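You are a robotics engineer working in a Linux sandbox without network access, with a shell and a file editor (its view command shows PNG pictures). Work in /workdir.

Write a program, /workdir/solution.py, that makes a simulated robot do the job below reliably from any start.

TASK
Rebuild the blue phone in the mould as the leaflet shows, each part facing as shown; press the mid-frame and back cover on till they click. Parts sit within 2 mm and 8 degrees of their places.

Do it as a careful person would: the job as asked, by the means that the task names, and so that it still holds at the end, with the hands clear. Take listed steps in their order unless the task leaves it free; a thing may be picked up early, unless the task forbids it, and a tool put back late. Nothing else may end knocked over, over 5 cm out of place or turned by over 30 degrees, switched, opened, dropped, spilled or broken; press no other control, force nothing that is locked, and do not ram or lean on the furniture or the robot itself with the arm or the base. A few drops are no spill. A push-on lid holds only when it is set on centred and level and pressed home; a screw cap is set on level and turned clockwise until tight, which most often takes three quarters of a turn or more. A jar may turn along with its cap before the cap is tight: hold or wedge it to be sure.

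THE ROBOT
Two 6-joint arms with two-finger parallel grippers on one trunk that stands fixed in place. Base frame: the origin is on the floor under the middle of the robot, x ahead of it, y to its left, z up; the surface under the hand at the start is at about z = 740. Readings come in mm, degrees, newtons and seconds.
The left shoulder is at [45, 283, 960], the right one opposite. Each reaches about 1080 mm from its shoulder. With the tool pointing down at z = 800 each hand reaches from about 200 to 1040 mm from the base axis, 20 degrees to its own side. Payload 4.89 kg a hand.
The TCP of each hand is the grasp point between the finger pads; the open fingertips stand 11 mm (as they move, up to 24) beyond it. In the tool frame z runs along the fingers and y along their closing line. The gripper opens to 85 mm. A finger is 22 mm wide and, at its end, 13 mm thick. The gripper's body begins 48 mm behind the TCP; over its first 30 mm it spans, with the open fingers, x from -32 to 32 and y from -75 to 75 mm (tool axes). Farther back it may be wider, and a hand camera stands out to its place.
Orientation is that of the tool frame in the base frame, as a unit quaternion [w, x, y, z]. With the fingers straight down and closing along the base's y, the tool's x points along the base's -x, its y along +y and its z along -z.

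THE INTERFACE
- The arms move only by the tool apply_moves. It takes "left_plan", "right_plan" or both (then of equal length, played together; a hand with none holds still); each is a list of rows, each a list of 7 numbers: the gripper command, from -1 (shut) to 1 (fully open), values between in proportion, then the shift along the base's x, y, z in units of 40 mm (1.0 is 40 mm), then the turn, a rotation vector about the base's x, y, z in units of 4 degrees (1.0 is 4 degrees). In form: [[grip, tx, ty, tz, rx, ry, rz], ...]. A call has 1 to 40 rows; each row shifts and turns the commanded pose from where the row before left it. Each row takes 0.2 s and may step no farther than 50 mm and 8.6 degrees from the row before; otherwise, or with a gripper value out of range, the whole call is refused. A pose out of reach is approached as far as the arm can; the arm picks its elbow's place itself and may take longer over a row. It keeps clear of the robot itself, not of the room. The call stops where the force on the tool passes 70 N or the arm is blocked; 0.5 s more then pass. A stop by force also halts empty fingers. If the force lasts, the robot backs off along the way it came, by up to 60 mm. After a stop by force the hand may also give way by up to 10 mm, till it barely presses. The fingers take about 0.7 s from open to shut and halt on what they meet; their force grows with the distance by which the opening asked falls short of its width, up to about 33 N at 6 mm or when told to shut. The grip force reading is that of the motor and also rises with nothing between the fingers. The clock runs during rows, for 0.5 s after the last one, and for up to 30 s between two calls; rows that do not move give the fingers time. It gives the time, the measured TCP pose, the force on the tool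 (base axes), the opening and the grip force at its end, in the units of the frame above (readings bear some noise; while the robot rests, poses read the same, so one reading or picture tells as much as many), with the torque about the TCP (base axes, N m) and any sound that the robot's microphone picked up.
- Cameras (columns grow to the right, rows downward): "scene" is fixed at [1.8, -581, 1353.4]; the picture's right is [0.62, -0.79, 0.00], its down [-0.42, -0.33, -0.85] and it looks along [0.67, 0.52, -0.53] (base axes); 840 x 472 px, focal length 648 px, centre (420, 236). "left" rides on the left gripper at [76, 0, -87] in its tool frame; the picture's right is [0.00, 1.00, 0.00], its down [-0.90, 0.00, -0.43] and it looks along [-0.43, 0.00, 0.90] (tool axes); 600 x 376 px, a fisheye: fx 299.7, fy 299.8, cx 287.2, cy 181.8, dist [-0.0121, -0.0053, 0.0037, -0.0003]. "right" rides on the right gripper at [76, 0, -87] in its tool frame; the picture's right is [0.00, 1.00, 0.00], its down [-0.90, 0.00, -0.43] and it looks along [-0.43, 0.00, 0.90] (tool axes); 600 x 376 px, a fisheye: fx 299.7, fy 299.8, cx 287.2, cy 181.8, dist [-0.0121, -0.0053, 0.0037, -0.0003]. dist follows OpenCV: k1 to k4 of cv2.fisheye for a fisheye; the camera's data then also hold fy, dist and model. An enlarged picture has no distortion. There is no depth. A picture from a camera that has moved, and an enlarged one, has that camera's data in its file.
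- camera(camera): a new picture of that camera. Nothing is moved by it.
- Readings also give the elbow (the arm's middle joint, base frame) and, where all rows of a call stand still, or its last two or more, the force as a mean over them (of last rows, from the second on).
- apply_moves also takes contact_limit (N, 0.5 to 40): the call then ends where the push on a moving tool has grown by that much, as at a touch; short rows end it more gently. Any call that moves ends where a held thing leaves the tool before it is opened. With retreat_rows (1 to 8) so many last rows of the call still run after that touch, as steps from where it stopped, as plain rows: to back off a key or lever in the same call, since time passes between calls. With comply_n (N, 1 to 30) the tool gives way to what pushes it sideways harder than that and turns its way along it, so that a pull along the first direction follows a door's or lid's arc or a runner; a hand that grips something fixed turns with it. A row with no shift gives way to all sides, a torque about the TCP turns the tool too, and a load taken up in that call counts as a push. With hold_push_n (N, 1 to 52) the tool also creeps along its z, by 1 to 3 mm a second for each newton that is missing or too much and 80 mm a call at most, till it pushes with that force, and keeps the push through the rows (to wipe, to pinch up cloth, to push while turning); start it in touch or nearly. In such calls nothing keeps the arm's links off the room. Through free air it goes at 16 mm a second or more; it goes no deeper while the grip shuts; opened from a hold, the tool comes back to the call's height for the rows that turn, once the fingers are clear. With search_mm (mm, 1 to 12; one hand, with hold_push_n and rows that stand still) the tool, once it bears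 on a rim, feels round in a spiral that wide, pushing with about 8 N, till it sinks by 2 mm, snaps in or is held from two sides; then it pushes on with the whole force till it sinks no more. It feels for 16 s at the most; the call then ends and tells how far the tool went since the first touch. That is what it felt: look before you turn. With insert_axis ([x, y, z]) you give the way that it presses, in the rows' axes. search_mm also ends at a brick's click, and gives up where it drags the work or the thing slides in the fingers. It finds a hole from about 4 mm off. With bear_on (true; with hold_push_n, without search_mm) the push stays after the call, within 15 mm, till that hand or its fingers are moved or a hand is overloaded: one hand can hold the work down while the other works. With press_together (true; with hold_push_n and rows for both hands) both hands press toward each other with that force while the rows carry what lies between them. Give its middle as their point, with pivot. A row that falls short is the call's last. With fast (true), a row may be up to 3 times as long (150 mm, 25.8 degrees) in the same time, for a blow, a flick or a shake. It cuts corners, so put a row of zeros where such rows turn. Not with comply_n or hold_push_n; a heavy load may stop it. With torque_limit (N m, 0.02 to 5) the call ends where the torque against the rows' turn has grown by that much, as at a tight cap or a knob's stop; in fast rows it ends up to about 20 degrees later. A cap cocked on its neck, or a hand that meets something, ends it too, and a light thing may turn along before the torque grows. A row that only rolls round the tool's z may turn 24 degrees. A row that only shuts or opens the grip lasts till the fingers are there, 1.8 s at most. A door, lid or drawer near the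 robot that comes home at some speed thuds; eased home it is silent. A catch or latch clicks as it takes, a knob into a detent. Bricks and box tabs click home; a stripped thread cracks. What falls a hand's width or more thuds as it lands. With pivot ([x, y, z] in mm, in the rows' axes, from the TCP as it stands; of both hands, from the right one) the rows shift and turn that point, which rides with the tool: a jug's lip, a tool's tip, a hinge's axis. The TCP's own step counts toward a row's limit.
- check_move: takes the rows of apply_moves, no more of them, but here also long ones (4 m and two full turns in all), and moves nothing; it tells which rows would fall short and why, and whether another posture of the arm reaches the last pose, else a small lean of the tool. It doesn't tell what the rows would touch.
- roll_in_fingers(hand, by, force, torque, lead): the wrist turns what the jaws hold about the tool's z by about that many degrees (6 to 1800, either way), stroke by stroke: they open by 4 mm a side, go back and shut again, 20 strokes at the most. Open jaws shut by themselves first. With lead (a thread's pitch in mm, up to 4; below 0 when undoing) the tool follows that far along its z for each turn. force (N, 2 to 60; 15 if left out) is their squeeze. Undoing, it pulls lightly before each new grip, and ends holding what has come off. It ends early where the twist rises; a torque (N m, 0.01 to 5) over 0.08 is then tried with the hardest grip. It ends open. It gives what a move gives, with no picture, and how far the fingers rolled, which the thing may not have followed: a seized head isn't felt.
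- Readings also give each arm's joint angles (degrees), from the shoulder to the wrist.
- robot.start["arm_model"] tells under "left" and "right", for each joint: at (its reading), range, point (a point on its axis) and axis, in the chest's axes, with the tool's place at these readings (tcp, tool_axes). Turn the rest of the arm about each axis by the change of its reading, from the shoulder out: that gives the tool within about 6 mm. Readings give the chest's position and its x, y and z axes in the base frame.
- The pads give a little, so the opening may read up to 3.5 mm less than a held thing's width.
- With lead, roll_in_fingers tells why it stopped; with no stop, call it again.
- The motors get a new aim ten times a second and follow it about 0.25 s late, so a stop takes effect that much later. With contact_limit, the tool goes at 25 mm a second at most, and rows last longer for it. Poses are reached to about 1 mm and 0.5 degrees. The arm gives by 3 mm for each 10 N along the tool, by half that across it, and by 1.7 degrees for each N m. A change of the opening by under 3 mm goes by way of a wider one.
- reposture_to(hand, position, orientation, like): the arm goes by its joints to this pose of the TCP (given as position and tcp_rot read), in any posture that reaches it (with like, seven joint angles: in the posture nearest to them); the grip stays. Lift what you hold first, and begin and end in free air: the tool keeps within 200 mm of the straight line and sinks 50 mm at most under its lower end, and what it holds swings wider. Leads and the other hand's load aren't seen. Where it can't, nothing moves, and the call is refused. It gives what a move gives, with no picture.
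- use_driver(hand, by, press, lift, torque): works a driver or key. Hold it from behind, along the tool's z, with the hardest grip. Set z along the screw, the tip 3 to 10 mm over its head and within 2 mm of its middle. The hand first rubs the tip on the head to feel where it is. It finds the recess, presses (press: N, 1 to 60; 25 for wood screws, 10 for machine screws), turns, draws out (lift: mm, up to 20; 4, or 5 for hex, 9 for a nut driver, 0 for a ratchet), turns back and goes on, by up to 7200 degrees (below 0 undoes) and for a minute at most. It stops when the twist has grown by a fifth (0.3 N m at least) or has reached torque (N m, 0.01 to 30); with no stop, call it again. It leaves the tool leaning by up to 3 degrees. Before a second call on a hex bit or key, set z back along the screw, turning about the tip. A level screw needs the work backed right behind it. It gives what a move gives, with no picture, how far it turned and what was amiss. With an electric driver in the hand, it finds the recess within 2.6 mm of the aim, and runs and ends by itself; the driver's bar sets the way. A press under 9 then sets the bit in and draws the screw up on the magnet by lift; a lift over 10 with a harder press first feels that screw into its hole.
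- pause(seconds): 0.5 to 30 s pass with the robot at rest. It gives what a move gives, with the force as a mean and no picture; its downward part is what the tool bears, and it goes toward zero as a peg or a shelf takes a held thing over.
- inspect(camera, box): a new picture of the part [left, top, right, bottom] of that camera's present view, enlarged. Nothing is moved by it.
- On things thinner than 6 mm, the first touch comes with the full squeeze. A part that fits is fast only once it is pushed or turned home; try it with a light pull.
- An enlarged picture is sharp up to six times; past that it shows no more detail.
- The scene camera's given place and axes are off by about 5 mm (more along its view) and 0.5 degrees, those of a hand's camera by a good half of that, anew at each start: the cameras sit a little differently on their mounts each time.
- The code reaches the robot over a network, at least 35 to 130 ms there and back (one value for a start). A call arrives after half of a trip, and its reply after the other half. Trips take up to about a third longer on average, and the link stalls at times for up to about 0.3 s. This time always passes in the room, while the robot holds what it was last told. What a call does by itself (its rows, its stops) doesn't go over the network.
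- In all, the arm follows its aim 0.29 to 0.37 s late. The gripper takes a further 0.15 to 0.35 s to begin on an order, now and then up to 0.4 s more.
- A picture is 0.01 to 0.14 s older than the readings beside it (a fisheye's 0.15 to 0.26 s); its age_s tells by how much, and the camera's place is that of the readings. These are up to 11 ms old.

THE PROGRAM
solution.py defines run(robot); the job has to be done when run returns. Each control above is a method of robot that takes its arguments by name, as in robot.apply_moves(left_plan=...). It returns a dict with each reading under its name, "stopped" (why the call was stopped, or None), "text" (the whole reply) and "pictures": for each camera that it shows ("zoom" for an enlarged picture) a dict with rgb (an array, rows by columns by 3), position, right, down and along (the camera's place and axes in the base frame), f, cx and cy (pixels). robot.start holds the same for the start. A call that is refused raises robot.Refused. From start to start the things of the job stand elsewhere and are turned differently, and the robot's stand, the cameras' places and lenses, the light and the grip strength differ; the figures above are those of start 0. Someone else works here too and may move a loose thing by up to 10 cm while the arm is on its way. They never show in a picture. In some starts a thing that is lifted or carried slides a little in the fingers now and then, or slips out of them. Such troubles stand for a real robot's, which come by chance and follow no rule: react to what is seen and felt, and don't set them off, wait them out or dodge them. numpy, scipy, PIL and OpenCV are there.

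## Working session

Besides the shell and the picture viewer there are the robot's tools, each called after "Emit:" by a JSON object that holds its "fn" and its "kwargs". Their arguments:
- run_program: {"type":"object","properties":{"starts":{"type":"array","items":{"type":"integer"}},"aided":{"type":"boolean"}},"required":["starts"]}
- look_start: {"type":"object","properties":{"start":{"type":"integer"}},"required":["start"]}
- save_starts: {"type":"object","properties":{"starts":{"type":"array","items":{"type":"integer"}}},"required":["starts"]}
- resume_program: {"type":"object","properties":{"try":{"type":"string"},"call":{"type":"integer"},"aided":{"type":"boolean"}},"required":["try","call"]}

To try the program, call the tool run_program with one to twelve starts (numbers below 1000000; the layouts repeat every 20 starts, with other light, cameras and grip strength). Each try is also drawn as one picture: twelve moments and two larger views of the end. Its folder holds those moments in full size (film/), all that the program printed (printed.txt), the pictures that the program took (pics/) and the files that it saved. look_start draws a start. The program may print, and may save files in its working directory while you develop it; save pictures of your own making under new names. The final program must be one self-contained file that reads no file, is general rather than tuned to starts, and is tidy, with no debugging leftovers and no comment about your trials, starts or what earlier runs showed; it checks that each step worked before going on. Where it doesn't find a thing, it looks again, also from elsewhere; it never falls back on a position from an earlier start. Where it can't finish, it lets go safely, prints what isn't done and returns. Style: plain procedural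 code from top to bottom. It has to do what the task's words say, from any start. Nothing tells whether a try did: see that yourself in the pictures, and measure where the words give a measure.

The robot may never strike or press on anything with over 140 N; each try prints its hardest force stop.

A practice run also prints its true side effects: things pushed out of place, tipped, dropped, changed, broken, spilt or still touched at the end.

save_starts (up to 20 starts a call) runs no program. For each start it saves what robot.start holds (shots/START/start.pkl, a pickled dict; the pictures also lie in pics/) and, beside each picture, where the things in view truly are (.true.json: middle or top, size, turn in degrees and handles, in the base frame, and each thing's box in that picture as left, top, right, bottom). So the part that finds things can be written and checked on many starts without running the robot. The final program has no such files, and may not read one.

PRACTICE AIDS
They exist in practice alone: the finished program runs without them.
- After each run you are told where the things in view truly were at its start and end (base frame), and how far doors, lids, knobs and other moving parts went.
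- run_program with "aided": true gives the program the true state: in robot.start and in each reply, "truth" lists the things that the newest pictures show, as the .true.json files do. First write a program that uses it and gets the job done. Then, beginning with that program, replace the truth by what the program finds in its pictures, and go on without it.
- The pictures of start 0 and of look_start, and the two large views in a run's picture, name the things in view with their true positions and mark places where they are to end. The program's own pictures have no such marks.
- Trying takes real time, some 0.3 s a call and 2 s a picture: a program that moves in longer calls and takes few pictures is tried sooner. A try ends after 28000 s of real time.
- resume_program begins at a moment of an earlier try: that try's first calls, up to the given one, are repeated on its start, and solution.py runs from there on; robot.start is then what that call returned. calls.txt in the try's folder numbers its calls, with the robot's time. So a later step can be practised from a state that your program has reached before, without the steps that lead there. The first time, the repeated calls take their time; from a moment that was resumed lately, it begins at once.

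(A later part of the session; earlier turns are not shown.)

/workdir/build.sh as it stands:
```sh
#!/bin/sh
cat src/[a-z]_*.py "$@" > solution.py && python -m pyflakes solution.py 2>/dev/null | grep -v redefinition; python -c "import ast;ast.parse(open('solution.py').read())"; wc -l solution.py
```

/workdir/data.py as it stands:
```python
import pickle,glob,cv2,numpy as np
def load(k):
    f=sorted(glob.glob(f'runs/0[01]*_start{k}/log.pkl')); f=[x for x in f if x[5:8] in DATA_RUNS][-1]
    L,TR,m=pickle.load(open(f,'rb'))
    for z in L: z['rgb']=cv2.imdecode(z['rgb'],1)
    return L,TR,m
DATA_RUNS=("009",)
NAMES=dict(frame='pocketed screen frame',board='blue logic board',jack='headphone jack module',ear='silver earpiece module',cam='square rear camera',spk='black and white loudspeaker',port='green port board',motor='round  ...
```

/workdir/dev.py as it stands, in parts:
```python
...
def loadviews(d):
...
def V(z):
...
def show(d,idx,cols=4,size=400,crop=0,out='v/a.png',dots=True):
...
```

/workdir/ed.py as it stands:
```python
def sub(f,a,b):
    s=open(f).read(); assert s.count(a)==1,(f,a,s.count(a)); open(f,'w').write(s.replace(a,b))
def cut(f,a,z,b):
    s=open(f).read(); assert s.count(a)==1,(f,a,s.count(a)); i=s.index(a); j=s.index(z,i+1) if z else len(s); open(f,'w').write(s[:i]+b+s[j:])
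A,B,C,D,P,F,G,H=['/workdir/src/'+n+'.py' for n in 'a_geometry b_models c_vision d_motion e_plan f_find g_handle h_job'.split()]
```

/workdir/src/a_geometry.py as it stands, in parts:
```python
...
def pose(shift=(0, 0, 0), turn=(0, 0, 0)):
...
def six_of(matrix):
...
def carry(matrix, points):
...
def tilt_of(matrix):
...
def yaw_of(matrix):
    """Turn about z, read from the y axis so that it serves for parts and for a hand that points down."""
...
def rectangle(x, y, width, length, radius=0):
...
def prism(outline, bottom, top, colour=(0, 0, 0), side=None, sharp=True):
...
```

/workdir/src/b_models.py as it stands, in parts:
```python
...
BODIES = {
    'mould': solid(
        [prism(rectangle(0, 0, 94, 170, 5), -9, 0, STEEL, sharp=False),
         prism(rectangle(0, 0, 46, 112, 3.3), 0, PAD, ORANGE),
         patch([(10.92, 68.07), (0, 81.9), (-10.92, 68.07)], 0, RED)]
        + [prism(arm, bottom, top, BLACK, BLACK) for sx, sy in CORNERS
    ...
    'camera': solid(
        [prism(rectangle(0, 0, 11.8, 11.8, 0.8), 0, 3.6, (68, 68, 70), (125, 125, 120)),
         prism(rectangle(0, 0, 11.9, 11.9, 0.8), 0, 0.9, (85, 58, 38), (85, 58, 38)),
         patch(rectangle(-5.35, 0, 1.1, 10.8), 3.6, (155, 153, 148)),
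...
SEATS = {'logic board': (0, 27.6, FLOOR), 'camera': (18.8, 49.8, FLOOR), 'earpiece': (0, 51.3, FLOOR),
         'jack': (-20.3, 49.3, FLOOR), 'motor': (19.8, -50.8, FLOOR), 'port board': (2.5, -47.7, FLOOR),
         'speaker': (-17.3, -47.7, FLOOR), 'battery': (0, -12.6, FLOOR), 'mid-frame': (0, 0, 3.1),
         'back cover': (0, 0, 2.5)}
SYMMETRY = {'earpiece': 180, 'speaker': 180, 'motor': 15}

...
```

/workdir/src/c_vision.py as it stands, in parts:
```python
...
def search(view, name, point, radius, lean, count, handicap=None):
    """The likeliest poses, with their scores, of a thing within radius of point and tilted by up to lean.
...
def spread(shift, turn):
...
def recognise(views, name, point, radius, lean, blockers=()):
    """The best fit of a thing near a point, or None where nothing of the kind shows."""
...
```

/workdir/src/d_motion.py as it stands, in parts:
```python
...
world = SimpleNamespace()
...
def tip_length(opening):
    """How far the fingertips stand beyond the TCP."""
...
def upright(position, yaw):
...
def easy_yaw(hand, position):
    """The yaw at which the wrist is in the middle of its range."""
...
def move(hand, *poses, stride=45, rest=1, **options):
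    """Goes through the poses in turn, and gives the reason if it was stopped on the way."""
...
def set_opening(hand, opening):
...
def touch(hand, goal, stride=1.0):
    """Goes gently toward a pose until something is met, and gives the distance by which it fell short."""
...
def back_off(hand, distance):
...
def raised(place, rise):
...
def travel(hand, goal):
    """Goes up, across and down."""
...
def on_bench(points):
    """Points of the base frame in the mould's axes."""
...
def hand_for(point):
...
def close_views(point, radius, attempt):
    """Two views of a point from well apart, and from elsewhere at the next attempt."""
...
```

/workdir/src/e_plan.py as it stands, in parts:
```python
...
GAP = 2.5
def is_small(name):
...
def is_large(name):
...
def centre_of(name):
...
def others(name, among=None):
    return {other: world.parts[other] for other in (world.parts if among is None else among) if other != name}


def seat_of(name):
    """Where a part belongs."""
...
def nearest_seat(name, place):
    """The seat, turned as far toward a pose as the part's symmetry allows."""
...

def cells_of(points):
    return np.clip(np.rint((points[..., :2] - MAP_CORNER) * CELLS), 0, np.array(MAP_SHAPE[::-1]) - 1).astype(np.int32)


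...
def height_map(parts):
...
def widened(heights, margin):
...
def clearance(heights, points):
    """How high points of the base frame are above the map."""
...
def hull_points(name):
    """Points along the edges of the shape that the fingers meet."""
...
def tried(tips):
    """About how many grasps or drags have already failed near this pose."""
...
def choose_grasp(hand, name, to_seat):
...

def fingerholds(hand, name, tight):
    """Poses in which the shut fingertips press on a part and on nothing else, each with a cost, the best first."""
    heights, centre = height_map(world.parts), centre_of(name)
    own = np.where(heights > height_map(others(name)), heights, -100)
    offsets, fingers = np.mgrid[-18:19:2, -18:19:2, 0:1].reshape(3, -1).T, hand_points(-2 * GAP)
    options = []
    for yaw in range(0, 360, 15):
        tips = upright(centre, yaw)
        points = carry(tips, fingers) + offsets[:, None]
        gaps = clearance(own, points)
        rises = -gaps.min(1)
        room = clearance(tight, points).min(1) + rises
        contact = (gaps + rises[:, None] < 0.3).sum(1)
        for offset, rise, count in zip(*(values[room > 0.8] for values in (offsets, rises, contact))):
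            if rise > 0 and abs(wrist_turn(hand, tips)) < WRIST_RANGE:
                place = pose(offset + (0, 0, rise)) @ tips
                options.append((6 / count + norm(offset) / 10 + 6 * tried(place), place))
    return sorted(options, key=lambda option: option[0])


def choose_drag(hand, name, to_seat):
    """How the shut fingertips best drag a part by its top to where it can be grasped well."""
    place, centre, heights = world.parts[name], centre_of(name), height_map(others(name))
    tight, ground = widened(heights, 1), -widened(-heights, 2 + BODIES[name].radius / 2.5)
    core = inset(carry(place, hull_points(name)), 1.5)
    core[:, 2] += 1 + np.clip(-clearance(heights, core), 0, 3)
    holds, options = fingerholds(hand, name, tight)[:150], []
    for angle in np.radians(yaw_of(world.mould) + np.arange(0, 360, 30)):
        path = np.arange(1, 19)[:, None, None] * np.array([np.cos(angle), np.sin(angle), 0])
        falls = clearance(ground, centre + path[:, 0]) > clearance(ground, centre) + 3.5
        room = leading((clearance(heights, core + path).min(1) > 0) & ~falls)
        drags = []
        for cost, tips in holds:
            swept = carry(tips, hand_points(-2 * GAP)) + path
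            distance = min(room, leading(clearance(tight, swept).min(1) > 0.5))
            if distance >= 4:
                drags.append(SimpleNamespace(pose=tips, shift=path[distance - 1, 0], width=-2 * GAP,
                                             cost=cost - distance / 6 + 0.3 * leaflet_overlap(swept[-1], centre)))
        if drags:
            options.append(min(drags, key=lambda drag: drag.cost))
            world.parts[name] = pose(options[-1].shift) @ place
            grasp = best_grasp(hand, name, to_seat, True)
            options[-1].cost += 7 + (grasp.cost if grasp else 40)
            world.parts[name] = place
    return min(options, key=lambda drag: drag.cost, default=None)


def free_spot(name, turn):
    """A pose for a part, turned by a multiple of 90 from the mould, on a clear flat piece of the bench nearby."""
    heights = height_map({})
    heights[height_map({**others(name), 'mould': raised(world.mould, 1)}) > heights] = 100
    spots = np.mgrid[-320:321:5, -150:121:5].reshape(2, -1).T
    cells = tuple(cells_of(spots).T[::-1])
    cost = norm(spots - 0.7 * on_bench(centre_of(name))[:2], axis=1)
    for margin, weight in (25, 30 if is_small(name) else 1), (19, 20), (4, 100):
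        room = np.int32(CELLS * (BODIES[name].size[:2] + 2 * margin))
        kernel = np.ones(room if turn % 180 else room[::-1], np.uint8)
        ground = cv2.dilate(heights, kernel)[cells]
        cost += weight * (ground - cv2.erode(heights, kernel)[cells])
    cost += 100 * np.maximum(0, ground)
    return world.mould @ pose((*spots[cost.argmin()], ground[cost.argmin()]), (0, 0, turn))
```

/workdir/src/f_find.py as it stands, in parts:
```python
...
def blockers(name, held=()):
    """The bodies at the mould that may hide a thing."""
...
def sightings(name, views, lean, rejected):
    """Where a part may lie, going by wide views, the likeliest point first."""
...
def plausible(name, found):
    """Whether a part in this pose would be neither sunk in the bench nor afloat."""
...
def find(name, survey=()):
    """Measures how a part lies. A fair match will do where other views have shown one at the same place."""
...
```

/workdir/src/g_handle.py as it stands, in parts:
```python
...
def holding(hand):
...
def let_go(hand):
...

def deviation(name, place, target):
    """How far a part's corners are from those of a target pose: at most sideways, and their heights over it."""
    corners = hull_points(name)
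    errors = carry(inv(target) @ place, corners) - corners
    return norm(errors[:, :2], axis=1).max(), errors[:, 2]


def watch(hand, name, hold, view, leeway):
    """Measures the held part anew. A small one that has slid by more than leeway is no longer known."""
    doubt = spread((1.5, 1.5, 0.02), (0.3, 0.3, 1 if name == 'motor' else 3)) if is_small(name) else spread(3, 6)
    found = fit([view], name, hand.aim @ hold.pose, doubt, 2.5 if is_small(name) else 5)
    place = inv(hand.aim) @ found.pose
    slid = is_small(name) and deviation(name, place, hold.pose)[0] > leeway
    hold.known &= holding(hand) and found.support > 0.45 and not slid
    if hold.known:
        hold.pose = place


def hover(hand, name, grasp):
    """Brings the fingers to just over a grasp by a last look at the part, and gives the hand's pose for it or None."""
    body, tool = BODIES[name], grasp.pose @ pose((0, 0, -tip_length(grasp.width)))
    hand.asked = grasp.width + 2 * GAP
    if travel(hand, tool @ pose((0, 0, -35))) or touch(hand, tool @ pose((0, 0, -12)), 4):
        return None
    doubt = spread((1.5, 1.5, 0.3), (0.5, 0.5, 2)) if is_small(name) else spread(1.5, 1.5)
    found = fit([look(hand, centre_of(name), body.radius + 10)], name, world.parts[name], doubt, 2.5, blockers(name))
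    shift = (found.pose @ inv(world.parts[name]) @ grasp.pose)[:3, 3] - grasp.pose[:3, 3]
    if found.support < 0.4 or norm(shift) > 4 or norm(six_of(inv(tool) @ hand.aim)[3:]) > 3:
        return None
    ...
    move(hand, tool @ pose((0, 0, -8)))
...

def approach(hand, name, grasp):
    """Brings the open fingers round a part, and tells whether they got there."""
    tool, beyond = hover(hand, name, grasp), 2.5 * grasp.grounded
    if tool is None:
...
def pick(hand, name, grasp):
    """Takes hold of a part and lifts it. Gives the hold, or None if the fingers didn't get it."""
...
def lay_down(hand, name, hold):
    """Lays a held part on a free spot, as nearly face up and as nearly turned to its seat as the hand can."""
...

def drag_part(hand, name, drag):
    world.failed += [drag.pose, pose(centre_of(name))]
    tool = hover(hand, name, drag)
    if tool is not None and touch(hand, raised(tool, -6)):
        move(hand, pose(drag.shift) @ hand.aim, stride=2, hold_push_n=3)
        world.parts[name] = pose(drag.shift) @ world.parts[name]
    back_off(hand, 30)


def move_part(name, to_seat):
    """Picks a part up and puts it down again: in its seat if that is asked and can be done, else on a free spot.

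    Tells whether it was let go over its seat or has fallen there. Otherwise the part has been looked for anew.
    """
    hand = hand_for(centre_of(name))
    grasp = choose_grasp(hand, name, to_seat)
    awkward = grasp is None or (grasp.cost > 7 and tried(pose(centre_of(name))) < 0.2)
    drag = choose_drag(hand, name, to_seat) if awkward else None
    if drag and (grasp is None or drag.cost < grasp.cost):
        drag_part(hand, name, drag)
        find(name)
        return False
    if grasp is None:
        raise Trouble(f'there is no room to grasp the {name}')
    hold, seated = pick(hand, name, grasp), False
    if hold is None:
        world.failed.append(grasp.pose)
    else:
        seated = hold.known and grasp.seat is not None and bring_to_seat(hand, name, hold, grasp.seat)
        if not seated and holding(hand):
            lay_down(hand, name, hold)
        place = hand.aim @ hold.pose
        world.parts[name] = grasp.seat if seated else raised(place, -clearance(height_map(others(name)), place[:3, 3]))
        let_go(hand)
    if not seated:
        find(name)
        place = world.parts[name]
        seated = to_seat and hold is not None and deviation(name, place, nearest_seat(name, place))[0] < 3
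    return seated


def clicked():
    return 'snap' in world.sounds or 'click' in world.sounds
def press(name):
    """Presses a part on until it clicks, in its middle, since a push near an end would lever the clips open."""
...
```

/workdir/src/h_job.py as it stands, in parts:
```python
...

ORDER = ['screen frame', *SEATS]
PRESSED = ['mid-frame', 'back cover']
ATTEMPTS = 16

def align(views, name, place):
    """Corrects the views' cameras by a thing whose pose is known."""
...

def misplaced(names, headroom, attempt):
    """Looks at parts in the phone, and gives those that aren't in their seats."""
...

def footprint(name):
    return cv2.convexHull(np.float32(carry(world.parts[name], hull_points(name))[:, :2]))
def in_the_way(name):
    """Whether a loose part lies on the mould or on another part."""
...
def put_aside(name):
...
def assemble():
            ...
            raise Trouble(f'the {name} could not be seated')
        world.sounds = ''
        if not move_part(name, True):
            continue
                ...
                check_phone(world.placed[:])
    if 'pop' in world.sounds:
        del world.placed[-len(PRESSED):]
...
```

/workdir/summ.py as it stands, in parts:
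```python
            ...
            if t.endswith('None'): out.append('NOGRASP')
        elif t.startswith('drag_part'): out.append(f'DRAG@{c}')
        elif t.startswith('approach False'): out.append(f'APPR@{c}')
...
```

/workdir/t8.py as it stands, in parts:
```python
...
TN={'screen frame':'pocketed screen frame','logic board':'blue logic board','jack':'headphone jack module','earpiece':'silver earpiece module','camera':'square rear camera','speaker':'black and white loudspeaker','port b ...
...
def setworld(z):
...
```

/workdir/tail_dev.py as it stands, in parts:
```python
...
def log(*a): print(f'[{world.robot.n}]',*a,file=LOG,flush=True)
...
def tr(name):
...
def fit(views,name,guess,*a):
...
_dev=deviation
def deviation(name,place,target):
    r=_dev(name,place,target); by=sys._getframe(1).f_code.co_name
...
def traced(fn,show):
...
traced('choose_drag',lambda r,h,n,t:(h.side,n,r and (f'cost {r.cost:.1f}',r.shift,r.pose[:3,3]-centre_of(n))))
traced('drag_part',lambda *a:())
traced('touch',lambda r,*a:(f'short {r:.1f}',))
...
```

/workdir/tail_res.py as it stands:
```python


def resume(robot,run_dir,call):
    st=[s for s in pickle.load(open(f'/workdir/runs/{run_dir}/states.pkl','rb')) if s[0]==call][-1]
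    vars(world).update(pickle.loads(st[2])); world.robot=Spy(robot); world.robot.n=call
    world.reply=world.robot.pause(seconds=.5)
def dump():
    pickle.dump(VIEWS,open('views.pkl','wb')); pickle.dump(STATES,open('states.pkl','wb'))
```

View /workdir/v/a.png

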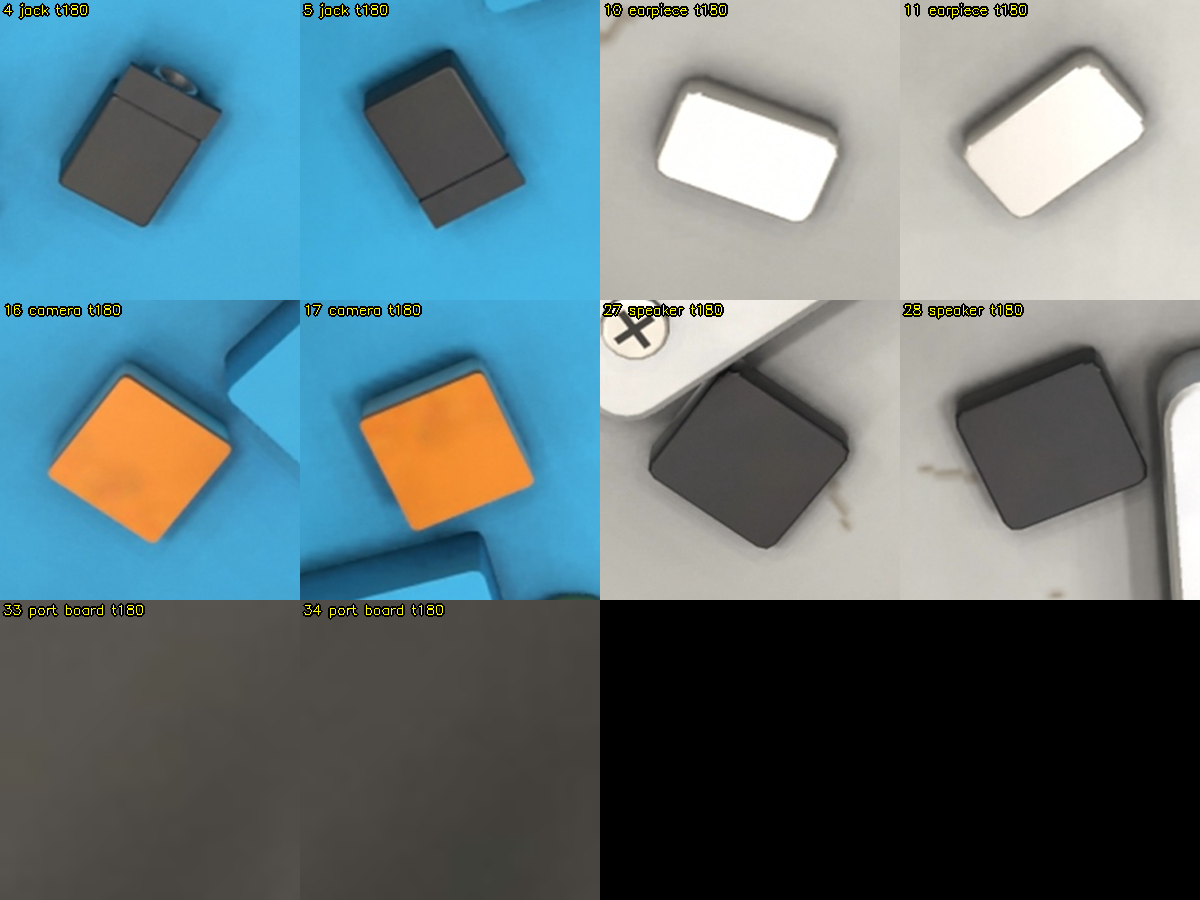

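```bash
cd /workdir && python - <<'E'
from ed import *
sub(B,'''prism(rectangle(0, 0, 11.8, 11.8, 0.8), 0, 3.6, (68, 68, 70), (125, 125, 120)),
         prism(rectangle(0, 0, 11.9, 11.9, 0.8), 0, 0.9, (85, 58, 38), (85, 58, 38)),''','''prism(rectangle(0, 0, 11.85, 11.85, 0.8), 0.9, 3.6, (68, 68, 70), (125, 125, 120)),
         prism(rectangle(0, 0, 11.85, 11.85, 0.8), 0, 0.9, (225, 130, 50), (85, 58, 38)),''')
E
cat > t13.py <<'E'
from t8 import *
L=loadviews('024')
for n,i in [('jack',4),('earpiece',10),('camera',16),('speaker',27)]:
    z=L[i]; setworld(z); t=z['truth'][TN[n]]
    w=L[i-1]; t0=time.time()
    print(n,t['centre'],np.array(sightings(n,[(w['point'],V(w))],180,[])).round().tolist(),round(time.time()-t0,1))
    print('   ',[(round(float(s),2),carry(g,BODIES[n].middle).round().tolist(),round(tilt_of(g))) for s,g in search(V(w),n,w['point'],105,180,4)])
    for lean in 60,180:
        r=recognise([V(z),V(L[i+1])],n,z['point'],22,lean,blockers(n))
        print('   ',lean,f's{r.support:.2f} c{r.colour:.2f}',carry(r.pose,BODIES[n].middle)-t['centre'],tilt_of(r.pose),plausible(n,r))
L=loadviews('023_start16')
for idx in ([128],range(135,143),range(149,157),range(163,171)):
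    setworld(L[idx[0]]); print(np.array(sightings('jack',[(L[i]['point'],V(L[i])) for i in idx],180,[])).round().tolist())
E
python t13.py
```

```text
jack [573.0, -199.0, 745.0] [[572.0, -199.0, 748.0], [589.0, -157.0, 745.0]] 3.2
    [(0.72, [750.0, -155.0, 744.0], 106), (0.63, [573.0, -199.0, 744.0], 164), (0.57, [749.0, -160.0, 744.0], 75), (0.56, [589.0, -157.0, 744.0], 135)]
    60 s0.31 c0.18 [ 0.76 -0.97 -2.48] 9.742417762683282 True
    180 s0.85 c0.47 [-0.24 -0.98 -0.94] 179.16149313700606 True
earpiece [356.0, -283.0, 742.0] [[358.0, -283.0, 734.0], [313.0, -315.0, 746.0], [415.0, -315.0, 745.0]] 2.8
    [(0.74, [355.0, -283.0, 744.0], 165), (0.7, [312.0, -315.0, 744.0], 158), (0.63, [346.0, -197.0, 744.0], 103), (0.62, [309.0, -311.0, 744.0], 158)]
    60 s0.22 c0.46 [  2.41  -1.24 -18.13] 63.90857427402466 False
    180 s0.75 c0.86 [-0.27 -0.35 -2.21] 178.48940290139416 True
camera [551.0, -164.0, 746.0] [[551.0, -166.0, 750.0]] 3.0
    [(0.88, [551.0, -165.0, 744.0], 161), (0.65, [552.0, -170.0, 744.0], 125), (0.55, [708.0, -221.0, 744.0], 91), (0.55, [708.0, -216.0, 744.0], 91)]
    60 s0.27 c-0.02 [  4.24  18.65 -27.26] 63.53689005512056 False
    180 s0.81 c0.84 [ 0.16 -1.4   1.23] 179.01376347209472 True
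speaker [586.0, -39.0, 742.0] [[585.0, -41.0, 748.0], [545.0, -29.0, 744.0]] 3.1
    [(0.67, [586.0, -41.0, 744.0], 164), (0.58, [547.0, -32.0, 744.0], 90), (0.58, [552.0, -23.0, 744.0], 74), (0.56, [551.0, 23.0, 744.0], 91)]
    60 s0.17 c0.34 [-2.96  1.94  6.93] 56.19925775601875 True
    180 s0.83 c0.87 [ 0.11 -0.83 -0.32] 178.7282486091256 True
[[550.0, -141.0, 748.0], [544.0, -16.0, 749.0], [554.0, -66.0, 749.0]]
[[552.0, -140.0, 748.0], [556.0, -66.0, 748.0], [447.0, -20.0, 746.0]]
[[466.0, 268.0, 749.0], [322.0, 268.0, 748.0], [364.0, -374.0, 745.0]]
[[636.0, 277.0, 747.0], [657.0, 276.0, 744.0], [464.0, 275.0, 744.0]]
```

```bash
cd /workdir && ls runs/024_start9/film | head -20; python - <<'E'
import cv2,glob,numpy as np
fs=sorted(glob.glob('/workdir/runs/024_start9/film/*'))
print(cv2.imread(fs[0]).shape)
E
```

```text
00_0s.png
01_28s.png
02_50s.png
03_87s.png
04_133s.png
05_177s.png
06_248s.png
07_298s.png
08_374s.png
09_465s.png
10_546s.png
11_657s.png
(400, 640, 3)
```

View /workdir/runs/024_start9/film.png

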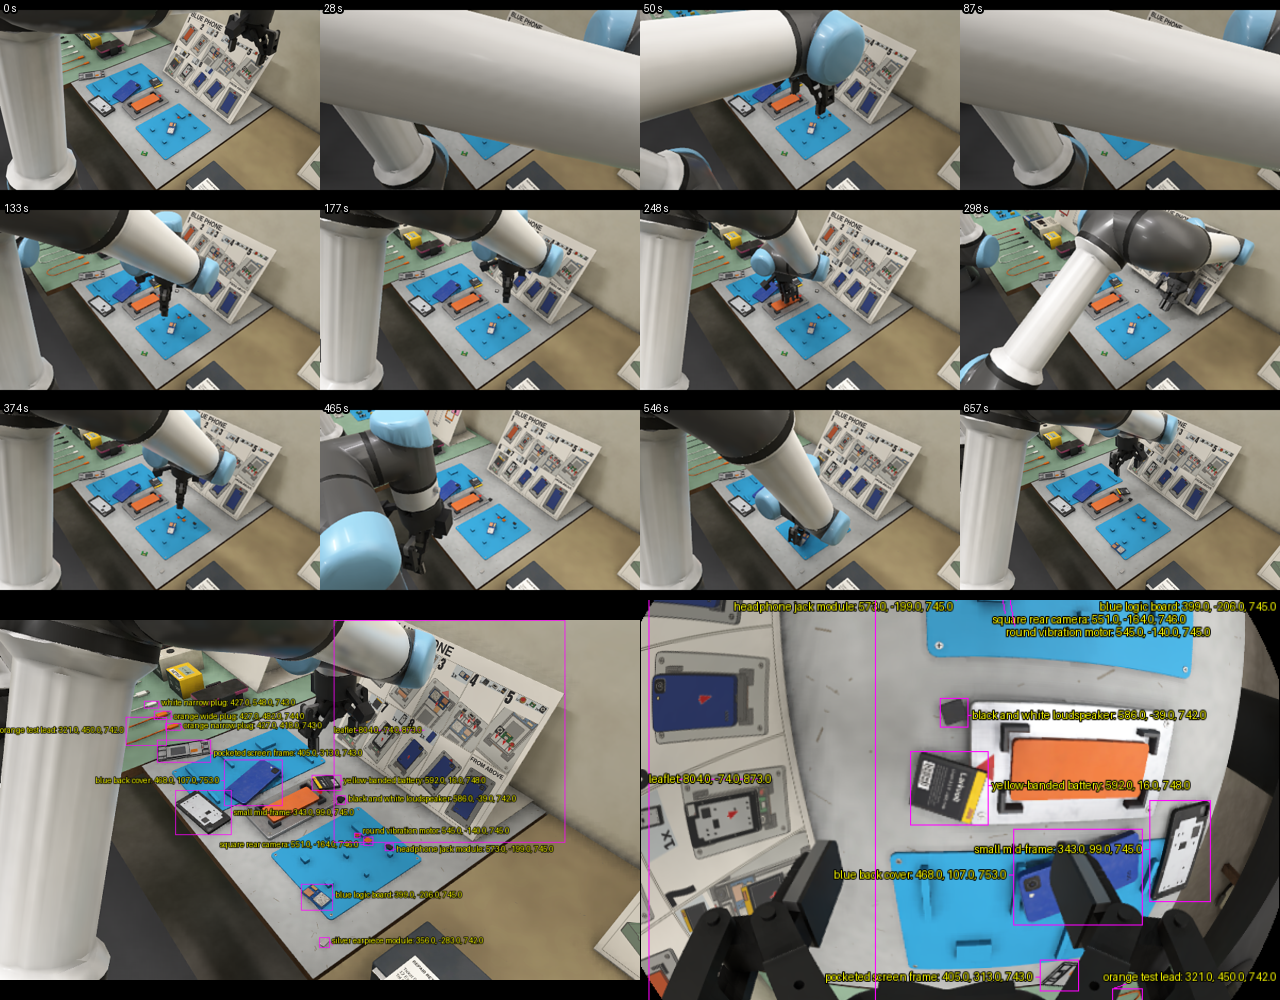

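```bash
cd /workdir && python - <<'E'
from ed import *
sub(P,"    return {other: world.parts[other] for other in (world.parts if among is None else among) if other != name}",
"    return {other: place for other, place in world.parts.items() if other != name and (among is None or other in among)}")
sub(P,'''def cells_of(''','''def deviation(name, place, target):
    """How far a part's corners are from those of a target pose: at most sideways, and their heights over it."""
    corners = hull_points(name)
    errors = carry(inv(target) @ place, corners) - corners
    return norm(errors[:, :2], axis=1).max(), errors[:, 2]


def off_seat(name):
    return deviation(name, world.parts[name], nearest_seat(name, world.parts[name]))[0]


def cells_of(''')
cut(G,"def deviation(","def watch(","")
sub(P,'''def fingerholds(hand, name, tight):''','''def fingerholds(hand, name):''')
sub(P,'''    heights, centre = height_map(world.parts), centre_of(name)
    own = np.where(heights > height_map(others(name)), heights, -100)
''','''    heights, around, centre = height_map(world.parts), height_map(others(name)), centre_of(name)
    own, tight = np.where(heights > around, heights, -100), widened(around, 1)
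''')
sub(P,"fingerholds(hand, name, tight)[:150]","fingerholds(hand, name)[:150]")
sub(P,"shift=path[distance - 1, 0], width=-2 * GAP,","shift=path[distance - 1, 0], turn=0,")
sub(P,'''def free_spot(''','''def choose_nudge(hand, name):
    """The drag that takes a part from the rim of its seat into it, or None."""
    holds, seat = fingerholds(hand, name), nearest_seat(name, world.parts[name])
    shift = (carry(seat, BODIES[name].middle) - centre_of(name)) * [1, 1, 0]
    turn = yaw_of(seat @ inv(world.parts[name]))
    return SimpleNamespace(pose=holds[0][1], shift=shift * (1 + 1 / (norm(shift) + 0.2)), turn=turn) if holds else None


def free_spot(''')
sub(P,"-150:121:5]","(-120 if is_small(name) else -150):121:5]")
sub(G,'''def hover(hand, name, grasp):
    """Brings the fingers to just over a grasp by a last look at the part, and gives the hand's pose for it or None."""
    body, tool = BODIES[name], grasp.pose @ pose((0, 0, -tip_length(grasp.width)))
    hand.asked = grasp.width + 2 * GAP
''','''def hover(hand, name, tips, opening):
    """Brings the fingertips to just over a pose by a last look at a part, and gives the hand's pose for it or None."""
    body, tool = BODIES[name], tips @ pose((0, 0, -tip_length(opening - 2 * GAP)))
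    hand.asked = opening
''')
sub(G,"@ grasp.pose)[:3, 3] - grasp.pose[:3, 3]","@ tips)[:3, 3] - tips[:3, 3]")
sub(G,"hover(hand, name, grasp), 2.5","hover(hand, name, grasp.pose, grasp.width + 2 * GAP), 2.5")
cut(G,"def drag_part(","def clicked(",'''def drag_part(hand, name, drag):
    world.failed += [drag.pose, pose(centre_of(name))]
    tool = hover(hand, name, drag.pose, 0)
    if tool is not None and touch(hand, raised(tool, -6)):
        motion = pose(centre_of(name) + drag.shift, (0, 0, drag.turn)) @ pose(-centre_of(name))
        move(hand, motion @ hand.aim, stride=2, hold_push_n=3)
        world.parts[name] = motion @ world.parts[name]
    back_off(hand, 30)


def transfer(hand, name, grasp):
    """Picks a part up and puts it down: in the grasp's seat if it can, else on a free spot. Tells if it was seated."""
    hold = pick(hand, name, grasp)
    if hold is None:
        world.failed.append(grasp.pose)
        return False
    seated = hold.known and grasp.seat is not None and bring_to_seat(hand, name, hold, grasp.seat)
    if not seated and holding(hand):
        lay_down(hand, name, hold)
    place = hand.aim @ hold.pose
    world.parts[name] = grasp.seat if seated else raised(place, -clearance(height_map(others(name)), place[:3, 3]))
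    let_go(hand)
    return seated


def move_part(name, to_seat):
    """Takes a part one step toward its seat, or toward a free spot.

    Tells whether it should now be in its seat. Otherwise the part has been looked for anew.
    """
    hand, drags = hand_for(centre_of(name)), tried(pose(centre_of(name)))
    nudge = choose_nudge(hand, name) if to_seat and name not in PRESSED and drags < 1.6 and off_seat(name) < 5 else None
    if nudge:
        drag_part(hand, name, nudge)
        world.parts[name] = nearest_seat(name, world.parts[name])
        return True
    grasp = choose_grasp(hand, name, to_seat)
    drag = choose_drag(hand, name, to_seat) if grasp is None or (grasp.cost > 7 and drags < 0.2) else None
    if drag and (grasp is None or drag.cost < grasp.cost):
        drag_part(hand, name, drag)
    elif grasp is None:
        world.failed.append(pose(centre_of(name)))
    elif transfer(hand, name, grasp):
        return True
    find(name)
    return False


''')
sub(H,'''PRESSED = ['mid-frame', 'back cover']
''','')
sub(H,'''ORDER = ['screen frame', *SEATS]
''','')
sub(B,"SYMMETRY = {","ORDER, PRESSED = ['screen frame', *SEATS], ['mid-frame', 'back cover']\nSYMMETRY = {")
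cut(H,"def misplaced(","def footprint(",'''def misplaced(names, attempt):
    """Looks at parts in the phone, and gives those that aren't in their seats, the latest first."""
    radius = max(BODIES[name].radius for name in names)
    views = close_views(seat_of(names[0])[:3, 3] + (0, 0, 3), max(radius + 10, 35), attempt)
    align(views, *(('mould', world.mould) if is_large(names[0]) else ('screen frame', world.parts['screen frame'])))
    wrong = []
    for name in names:
        found = fit(views, name, world.parts.get(name, seat_of(name)), spread(1.5, 4), 2.5, blockers(name))
        seat = nearest_seat(name, found.pose)
        sideways, heights = deviation(name, found.pose, seat)
        seated = found.support > 0.4 and sideways < 1.6 and heights.max() < (5 if name in PRESSED else 1.2)
        if name == 'screen frame' and not seated:
            return [name]
        if name == 'screen frame':
            world.parts[name] = pose((*found.pose[:2, 3], seat[2, 3]), (0, 0, yaw_of(found.pose)))
            align(views, name, world.parts[name])
        elif seated:
            world.parts[name] = seat
        else:
            wrong.insert(0, name)
    return wrong


def check_phone(names):
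    """Takes a part that two looks show out of its seat off the list of placed ones.

    The parts that ride in a displaced screen frame are forgotten until it is back in the mould.
    """
    for name in misplaced(sorted(names, key=ORDER.index), 0):
        if misplaced([name], 1):
            world.placed.remove(name)
            for rider in world.placed if name == 'screen frame' else []:
                world.parts.pop(rider, None)
            find(name)
            return


''')
cut(H,"        world.sounds = ''\n        if not move_part","    if 'pop' in",'''        world.sounds, on_phone = '', 'screen frame' in world.placed and in_the_way(name)
        if move_part(name, True) or name in PRESSED and off_seat(name) < 1.6:
            world.placed.append(name)
            check_phone([name] if name in PRESSED else world.placed)
        elif on_phone and name not in PRESSED:
            check_phone(['screen frame'])
        if name in PRESSED and name in world.placed and not press(name):
            world.placed.remove(name)
            put_aside(name)
            if name == 'mid-frame':
                check_phone(world.placed)
''')
sub('tail_dev.py',"traced('drag_part'","traced('choose_nudge',lambda r,h,n:(n,r and (r.shift,round(r.turn,1),r.pose[:3,3]-centre_of(n))))\ntraced('drag_part'")
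sub('summ.py',"        elif t.startswith('drag_part')","        elif t.startswith('choose_nudge'): out.append('nudge'+('None' if t.endswith('None') else ''))\n        elif t.startswith('drag_part')")
E
cat > x3.py <<'E'


_bring=bring_to_seat; BIASED=set(); RNG=np.random.default_rng(1)
def bring_to_seat(hand,name,hold,seat):
    if name not in BIASED and name not in PRESSED:
        BIASED.add(name); a=RNG.uniform(0,7); b=pose((1.8*np.cos(a),1.8*np.sin(a),0),(0,0,RNG.normal()*(4 if is_small(name) else .7))); log('BIAS',six_of(b)); seat=seat@b
    return _bring(hand,name,hold,seat)
def run(robot):
    resume(robot,'022_start9',103)
    try:
        for name in ['jack','earpiece','camera','speaker','port board']:
            for k in range(3):
                hand=hand_for(centre_of(name)); g=choose_grasp(hand,name,False)
                hold=pick(hand,name,g)
                if hold is None: find(name); continue
                p=carry(world.mould,(*on_bench(free_spot(name,0)[:3,3])[:2].clip((-300,-80),(300,60)),0)); tool=upright((p[0]+20,p[1],743+45+10*k),easy_yaw(hand,p))@pose(turn=(0,50,0))
                travel(hand,tool); set_opening(hand,30); world.robot.pause(seconds=1)
                world.parts[name]=pose((p[0],p[1],743))
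                find(name)
                t=tr(name); log('DROPPED',name,t)
                if t[2]>60: break
        assemble(); print('done')
    except Trouble as e: print(e)
    finally: dump(); log('END',[(n,tr(n)) for n in ORDER])
E
./build.sh tail_dev.py tail_res.py x3.py;  awk 'length>120{print FILENAME": "FNR}' src/*.py
```

```text
1563 solution.py
```

Emit:
{"fn": "resume_program", "kwargs": {"try": "022_start9", "call": 103, "aided": true}}

```text
start 9: the program ran to its end; ended at 1030 s after 304 calls; force stops 0; side effects: none; picture: runs/025_start9/film.png
truly, at the start (base frame, mm): pocketed screen frame middle [405.0, 313.0, 743.0], turned -113.0 degrees; blue logic board middle [487.0, -169.0, 752.0], turned 36.0 degrees; headphone jack module middle [633.0, -189.0, 742.0], turned 0.0 degrees; silver earpiece module middle [401.0, -281.0, 742.0], turned 113.0 degrees; square rear camera middle [588.0, -156.0, 746.0], turned -43.0 degrees; black and white loudspeaker middle [645.0, -14.0, 742.0], turned -50.0 degrees; green port board middle [350.0, -193.0, 742.0], turned 126.0 degrees; round vibration motor middle [545.0, -140.0, 745.0], turned -45.0 degrees; yellow-banded battery middle [600.0, 79.0, 749.0], turned 178.0 degrees; small mid-frame middle [343.0, 99.0, 745.0], turned -173.0 degrees; blue back cover middle [468.0, 107.0, 753.0], turned -74.0 degrees; leaflet middle [774.0, -76.0, 873.0], turned -91.0 degrees; label feeder middle [411.0, -440.0, 777.0], turned -90.0 degrees; label middle [371.0, -440.0, 815.0], turned -90.0 degrees; orange narrow plug middle [427.0, 418.0, 743.0], turned -90.0 degrees; orange wide plug middle [427.0, 482.0, 744.0], turned -90.0 degrees
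truly, at the end (base frame, mm): pocketed screen frame middle [405.0, 313.0, 743.0], turned -113.0 degrees; blue logic board middle [487.0, -169.0, 752.0], turned 36.0 degrees; headphone jack module middle [528.0, -292.0, 742.0], turned -179.0 degrees; silver earpiece module middle [412.0, -295.0, 742.0], turned 2.0 degrees; square rear camera middle [399.0, -58.0, 743.0], turned -151.0 degrees; black and white loudspeaker middle [595.0, -18.0, 742.0], turned 11.0 degrees; green port board middle [356.0, -51.0, 742.0], turned -92.0 degrees; round vibration motor middle [545.0, -140.0, 745.0], turned -45.0 degrees; yellow-banded battery middle [600.0, 79.0, 749.0], turned 178.0 degrees; small mid-frame middle [343.0, 99.0, 745.0], turned -173.0 degrees; blue back cover middle [468.0, 107.0, 753.0], turned -74.0 degrees; label middle [371.0, -440.0, 815.0], turned -90.0 degrees; mailer left back ear middle [429.0, -640.0, 741.0], turned to 0.0 degrees (shut 90.0, open 0.0); label feeder middle [411.0, -440.0, 777.0], turned -90.0 degrees; mailer left lid wing middle [516.0, -652.0, 741.0], turned to 0.0 degrees (shut 90.0, open 0.0); mailer left wall top middle [345.0, -600.0, 741.0], turned to 0.0 degrees (shut 90.0, open 0.0)
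truly, parts that move: mailer left back ear turns from 90 (shut) to 0 (open) degrees: 0 at the start, 0 to 0 on the way, 0 at the end; mailer left lid wing turns from 90 (shut) to 0 (open) degrees: 0 at the start, 0 to 0 on the way, 0 at the end; mailer left wall top turns from 90 (shut) to 0 (open) degrees: 0 at the start, 0 to 0 on the way, 0 at the end; mailer left inner wall turns from 90 (shut) to 0 (open) degrees: 0 at the start, 0 to 0 on the way, 0 at the end; mailer left outer wall turns from 90 (shut) to 0 (open) degrees: -0 at the start, -0 to -0 on the way, -0 at the end
the port board was not found
```

```bash
cd /workdir && grep 'DROPPED\|recognise\|sightings\|find\|HEARD\|pick\|choose' runs/025_start9/log.txt | cut -c1-190 | head -90
```

```text
[105] choose_grasp right jack ('width 12.9 pitch 0.0 slide 0.0 rise 0.0 bite 4.2 length 7.5 grounded 1.0 cramp 0.0 leaflet 0.0 flush 1.0 cost 12.5', 'INDIRECT', 'wrist -10 lean 0')
[114] pick jack (np.True_, array([-0.4 ,  0.23, -0.  , -0.17, -0.14,  0.33])) 9.925000000000011 13.0 8.7
[121]   recognise v 3 jack s0.33 c0.19 [ 528.23 -287.85  744.25] yaw -9.4 tilt 51.0 ([528.0, -292.0, 742.0], -179.0, 180)
[121]   recognise v 3 jack s0.74 c0.64 [ 528.45 -291.29  742.58] yaw 0.8 tilt 179.9 ([528.0, -292.0, 742.0], -179.0, 180)
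[121] find jack [ 528.45 -291.29  742.13] yaw 0.8 tilt 179.9 ([528.0, -292.0, 742.0], -179.0, 180) cpu 8
[121] DROPPED jack ([528.0, -292.0, 742.0], -179.0, 180)
[121] choose_grasp right earpiece ('width 8.6 pitch 0.0 slide 0.0 rise 0.0 bite 4.0 length 13.1 grounded 1.0 cramp 0.0 leaflet 0.0 flush 1.0 cost 12.5', 'INDIRECT', 'wrist -68 lean 0')
[130] pick earpiece (np.True_, array([  -1.15,    0.12,   -0.  ,   -0.25,   -0.18, -179.73])) 5.630000000000109 9.3 10.0
[137]   recognise v 8 earpiece s0.81 c0.92 [ 414.29 -293.78  739.83] yaw 4.0 tilt 2.4 ([414.0, -294.0, 742.0], -177.0, 0)
[137] find earpiece [ 414.17 -294.16  742.01] yaw 3.9 tilt 0.0 ([414.0, -294.0, 742.0], -177.0, 0) cpu 11
[137] DROPPED earpiece ([414.0, -294.0, 742.0], -177.0, 0)
[137] choose_grasp right earpiece ('width 8.6 pitch 0.0 slide 0.0 rise 0.0 bite 4.0 length 13.1 grounded 1.0 cramp 0.0 leaflet 0.0 flush 1.0 cost 12.0', 'INDIRECT', 'wrist 4 lean 0')
[146] pick earpiece (np.True_, array([ 0.24,  0.13, -0.  ,  0.16, -0.52, -0.13])) 5.630000000000052 9.3 10.4
[153]   recognise v 13 earpiece s0.26 c0.39 [ 413.39 -295.47  725.03] yaw -177.1 tilt 55.8 ([412.0, -295.0, 742.0], 2.0, 180)
[153]   recognise v 13 earpiece s0.80 c0.85 [ 411.74 -295.29  741.27] yaw -177.6 tilt 178.2 ([412.0, -295.0, 742.0], 2.0, 180)
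[153] find earpiece [ 411.74 -295.29  742.14] yaw -177.6 tilt 178.2 ([412.0, -295.0, 742.0], 2.0, 180) cpu 18
[153] DROPPED earpiece ([412.0, -295.0, 742.0], 2.0, 180)
[153] choose_grasp right camera ('width 11.9 pitch 0.0 slide -1.6 rise 0.0 bite 4.0 length 10.2 grounded 1.0 cramp 0.0 leaflet 0.0 flush 1.0 cost 12.5', 'INDIRECT', 'wrist -57 lean 0')
[162] pick camera (np.True_, array([-1.25,  0.13,  0.  , -0.02,  0.18,  0.  ])) 8.85000000000008 12.0 11.8
[169]   recognise v 18 camera s0.23 c0.86 [540.66 -31.74 745.12] yaw 178.5 tilt 51.3 ([505.0, -55.0, 743.0], -106.0, 0)
[169]   recognise v 18 camera s0.00 c0.00 [547.   -28.15 739.13] yaw 88.8 tilt 38.7 ([505.0, -55.0, 743.0], -106.0, 0)
[171] sightings camera 180 [[503.0, -56.0, 751.0], [542.0, 26.0, 747.0], [544.0, -26.0, 746.0]]
[175]   recognise v 21 camera s0.80 c0.74 [504.35 -55.27 740.66] yaw -106.3 tilt 0.9 ([505.0, -55.0, 743.0], -106.0, 0)
[175] find camera [504.35 -55.28 742.63] yaw -106.3 tilt 0.0 ([505.0, -55.0, 743.0], -106.0, 0) cpu 32
[175] DROPPED camera ([505.0, -55.0, 743.0], -106.0, 0)
[175] choose_grasp right camera ('width 11.9 pitch 0.0 slide 12.9 rise 3.0 bite 1.0 length 2.0 grounded 1.0 cramp 2.0 leaflet 0.0 flush 0.0 cost 24.9', 'INDIRECT', 'wrist 48 lean 0')
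[185] pick camera None 16.850000000000023 16.8 0.1
[189]   recognise v 24 camera s0.78 c0.79 [503.92 -56.54 742.  ] yaw -106.1 tilt 1.0 ([505.0, -56.0, 743.0], -106.0, 0)
[189] find camera [503.77 -56.42 742.63] yaw -106.1 tilt 0.0 ([505.0, -56.0, 743.0], -106.0, 0) cpu 35
[189] choose_grasp right camera ('width 11.9 pitch 15.0 slide 13.4 rise 0.5 bite 3.8 length 1.0 grounded 1.0 cramp 0.0 leaflet 0.0 flush 0.0 cost 17.1', 'INDIRECT', 'wrist 48 lean 15')
[197] pick camera (False, array([  14.07,    0.04,    0.4 ,   23.49,   -0.  , -178.46])) 8.85000000000008 12.3 9.9
[204]   recognise v 28 camera s0.78 c0.77 [399.11 -59.18 742.4 ] yaw -150.5 tilt 1.0 ([399.0, -58.0, 743.0], -151.0, 0)
[204] find camera [399.01 -59.09 742.63] yaw -150.4 tilt 0.0 ([399.0, -58.0, 743.0], -151.0, 0) cpu 38
[204] DROPPED camera ([399.0, -58.0, 743.0], -151.0, 0)
[204] choose_grasp right speaker ('width 14.6 pitch 0.0 slide 6.6 rise 0.0 bite 4.4 length 10.2 grounded 1.0 cramp 0.0 leaflet 6.9 flush 1.0 cost 14.1', 'INDIRECT', 'wrist 16 lean 0')
[213] pick speaker (np.True_, array([  6.33,   0.11,  -0.  ,  -0.23,   0.22, -90.13])) 11.640000000000043 15.0 11.8
[220]   recognise v 33 speaker s0.96 c0.94 [563.67 -11.82 749.03] yaw 109.3 tilt 0.1 ([564.0, -11.0, 751.0], -71.0, 0)
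[220] find speaker [563.61 -11.79 751.26] yaw 109.3 tilt 0.0 ([564.0, -11.0, 751.0], -71.0, 0) cpu 41
[220] DROPPED speaker ([564.0, -11.0, 751.0], -71.0, 0)
[220] choose_grasp right speaker ('width 14.6 pitch 0.0 slide -5.0 rise 0.0 bite 4.4 length 11.2 grounded 1.0 cramp 0.0 leaflet 0.0 flush 1.0 cost 12.6', 'INDIRECT', 'wrist -8 lean 0')
[229] pick speaker (np.True_, array([-4.71,  0.12, -0.  , -0.05,  0.23, 90.13])) 11.640000000000072 15.0 11.3
[236]   recognise v 38 speaker s0.37 c0.10 [544.45 -32.11 751.75] yaw 100.9 tilt 56.2 ([587.0, 0.0, 742.0], -118.0, 0)
[236]   recognise v 38 speaker s0.59 c0.27 [544.78 -31.45 747.95] yaw 114.6 tilt 70.3 ([587.0, 0.0, 742.0], -118.0, 0)
[238] sightings speaker 180 [[585.0, 0.0, 745.0], [545.0, -28.0, 745.0], [557.0, -21.0, 745.0]]
[242]   recognise v 41 speaker s0.89 c0.94 [586.73   0.06 740.81] yaw -118.0 tilt 0.2 ([587.0, 0.0, 742.0], -118.0, 0)
[242] find speaker [586.8    0.   742.23] yaw -118.0 tilt 0.0 ([587.0, 0.0, 742.0], -118.0, 0) cpu 53
[242] DROPPED speaker ([587.0, 0.0, 742.0], -118.0, 0)
[242] choose_grasp right speaker ('width 14.6 pitch 0.0 slide -14.9 rise 0.0 bite 4.4 length 2.0 grounded 1.0 cramp 0.0 leaflet 0.0 flush 1.0 cost 15.9', 'INDIRECT', 'wrist -55 lean 0')
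[251] pick speaker (np.True_, array([-15.23,   0.14,   0.  ,  -0.44,   0.16, -89.57])) 11.6400000000001 14.9 9.3
[258]   recognise v 46 speaker s0.40 c0.30 [551.02 -23.12 751.44] yaw 171.8 tilt 51.5 ([595.0, -18.0, 742.0], 11.0, 0)
[258]   recognise v 46 speaker s0.00 c0.00 [560.48   7.91 701.41] yaw 36.4 tilt 76.8 ([595.0, -18.0, 742.0], 11.0, 0)
[260] sightings speaker 180 [[595.0, -18.0, 743.0], [545.0, -28.0, 748.0], [547.0, 28.0, 744.0]]
[264]   recognise v 49 speaker s0.84 c0.95 [595.79 -17.93 740.92] yaw -168.8 tilt 0.3 ([595.0, -18.0, 742.0], 11.0, 0)
[264] find speaker [595.75 -17.89 742.23] yaw -168.7 tilt 0.0 ([595.0, -18.0, 742.0], 11.0, 0) cpu 65
[264] DROPPED speaker ([595.0, -18.0, 742.0], 11.0, 0)
[264] choose_grasp right port board ('width 20.6 pitch 0.0 slide 0.0 rise 0.0 bite 3.7 length 14.6 grounded 1.0 cramp 0.0 leaflet 0.0 flush 1.0 cost 12.1', 'INDIRECT', 'wrist 18 lean 0')
[273] pick port board (np.True_, array([ 0.49,  0.12,  0.  , -0.14, -0.09, 90.24])) 17.60000000000008 20.5 9.5
[280]   recognise v 54 port board s0.07 c0.02 [390.19 -31.53 721.57] yaw -136.6 tilt 49.8 ([378.0, -43.0, 742.0], 33.0, 0)
[280]   recognise v 54 port board s0.42 c0.05 [427.39 -24.25 744.89] yaw -0.3 tilt 93.7 ([378.0, -43.0, 742.0], 33.0, 0)
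[282] sightings port board 180 [[378.0, -41.0, 740.0], [433.0, -13.0, 744.0]]
[286]   recognise v 57 port board s0.90 c0.58 [379.69 -43.73 741.72] yaw 32.6 tilt 0.6 ([378.0, -43.0, 742.0], 33.0, 0)
[286] find port board [379.63 -43.71 741.87] yaw 32.6 tilt 0.0 ([378.0, -43.0, 742.0], 33.0, 0) cpu 82
[286] DROPPED port board ([378.0, -43.0, 742.0], 33.0, 0)
[286] choose_grasp right port board ('width 20.6 pitch 0.0 slide -9.1 rise 0.0 bite 3.7 length 7.8 grounded 1.0 cramp 0.0 leaflet 0.0 flush 1.0 cost 13.8', 'INDIRECT', 'wrist 87 lean 0')
[295] pick port board (np.True_, array([ -9.38,   0.15,  -0.  ,   0.35,  -0.1 , -90.61])) 17.60000000000008 20.9 9.1
[302]   recognise v 62 port board s0.25 c0.00 [414.48 -24.67 739.16] yaw 24.7 tilt 66.0 ([356.0, -51.0, 742.0], -92.0, 180)
[302]   recognise v 62 port board s0.08 c0.00 [430.25 -18.89 742.25] yaw 7.2 tilt 112.8 ([356.0, -51.0, 742.0], -92.0, 180)
[304] sightings port board 180 [[434.0, -15.0, 744.0], [482.0, 75.0, 744.0], [363.0, -52.0, 744.0]]
[308]   recognise v 65 port board s0.22 c-0.18 [433.15 -22.67 741.73] yaw 80.1 tilt 80.1 ([356.0, -51.0, 742.0], -92.0, 180)
[308]   recognise v 65 port board s0.00 c0.00 [438.56 -17.99 731.96] yaw -148.5 tilt 111.3 ([356.0, -51.0, 742.0], -92.0, 180)
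[312]   recognise v 67 port board s0.20 c-0.35 [470.91  67.59 777.45] yaw -68.9 tilt 66.9 ([356.0, -51.0, 742.0], -92.0, 180)
[312]   recognise v 67 port board s0.28 c-0.30 [477.28  66.31 772.24] yaw -117.0 tilt 59.4 ([356.0, -51.0, 742.0], -92.0, 180)
[316]   recognise v 69 port board s0.16 c0.15 [358.23 -47.69 756.02] yaw -166.4 tilt 66.8 ([356.0, -51.0, 742.0], -92.0, 180)
[316]   recognise v 69 port board s0.15 c-0.32 [354.92 -54.86 721.07] yaw 14.5 tilt 114.4 ([356.0, -51.0, 742.0], -92.0, 180)
[334] sightings port board 180 [[493.0, 318.0, 745.0], [665.0, 325.0, 744.0], [697.0, 325.0, 745.0]]
[339]   recognise v 79 port board s0.11 c-0.33 [482.12 313.73 780.98] yaw 89.5 tilt 56.1 ([356.0, -51.0, 742.0], -92.0, 180)
[339]   recognise v 79 port board s0.31 c-0.19 [519.29 322.43 727.63] yaw -67.8 tilt 89.6 ([356.0, -51.0, 742.0], -92.0, 180)
[343]   recognise v 81 port board s0.08 c-0.26 [685.34 327.14 745.29] yaw 51.8 tilt 51.5 ([356.0, -51.0, 742.0], -92.0, 180)
[343]   recognise v 81 port board s0.30 c-0.28 [681.79 323.97 755.34] yaw 111.5 tilt 68.4 ([356.0, -51.0, 742.0], -92.0, 180)
[347]   recognise v 83 port board s0.15 c-0.33 [707.54 324.57 745.65] yaw -105.7 tilt 60.6 ([356.0, -51.0, 742.0], -92.0, 180)
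[347]   recognise v 83 port board s0.30 c-0.27 [694.11 318.31 744.29] yaw 78.7 tilt 68.2 ([356.0, -51.0, 742.0], -92.0, 180)
[364] sightings port board 180 [[491.0, -45.0, 744.0], [318.0, 317.0, 744.0], [574.0, 6.0, 743.0]]
[368]   recognise v 93 port board s0.34 c-0.26 [510.63 -39.09 724.28] yaw 45.2 tilt 55.8 ([356.0, -51.0, 742.0], -92.0, 180)
[368]   recognise v 93 port board s0.00 c0.00 [504.53 -21.77 695.05] yaw -103.3 tilt 77.8 ([356.0, -51.0, 742.0], -92.0, 180)
[373]   recognise v 95 port board s0.18 c-0.35 [322.71 325.85 753.6 ] yaw -90.0 tilt 57.1 ([356.0, -51.0, 742.0], -92.0, 180)
[373]   recognise v 95 port board s0.18 c-0.17 [317.56 320.04 737.92] yaw -84.6 tilt 93.4 ([356.0, -51.0, 742.0], -92.0, 180)
[377]   recognise v 97 port board s0.11 c-0.27 [585.24  -8.55 753.49] yaw -112.2 tilt 51.2 ([356.0, -51.0, 742.0], -92.0, 180)
[377]   recognise v 97 port board s0.00 c0.00 [553.29  17.57 733.47] yaw 176.9 tilt 88.9 ([356.0, -51.0, 742.0], -92.0, 180)
[394] sightings port board 180 [[451.0, 326.0, 743.0], [459.0, 47.0, 743.0], [607.0, 321.0, 745.0]]
[399]   recognise v 107 port board s0.15 c-0.27 [457.69 317.77 742.2 ] yaw -16.7 tilt 58.9 ([356.0, -51.0, 742.0], -92.0, 180)
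```

```bash
cd /workdir && python - <<'E'
from dev import *
show('025',[64,69,70,18,21,22,23,26],cols=4,size=380,dots=False)
E
```

```text
(no output)
```

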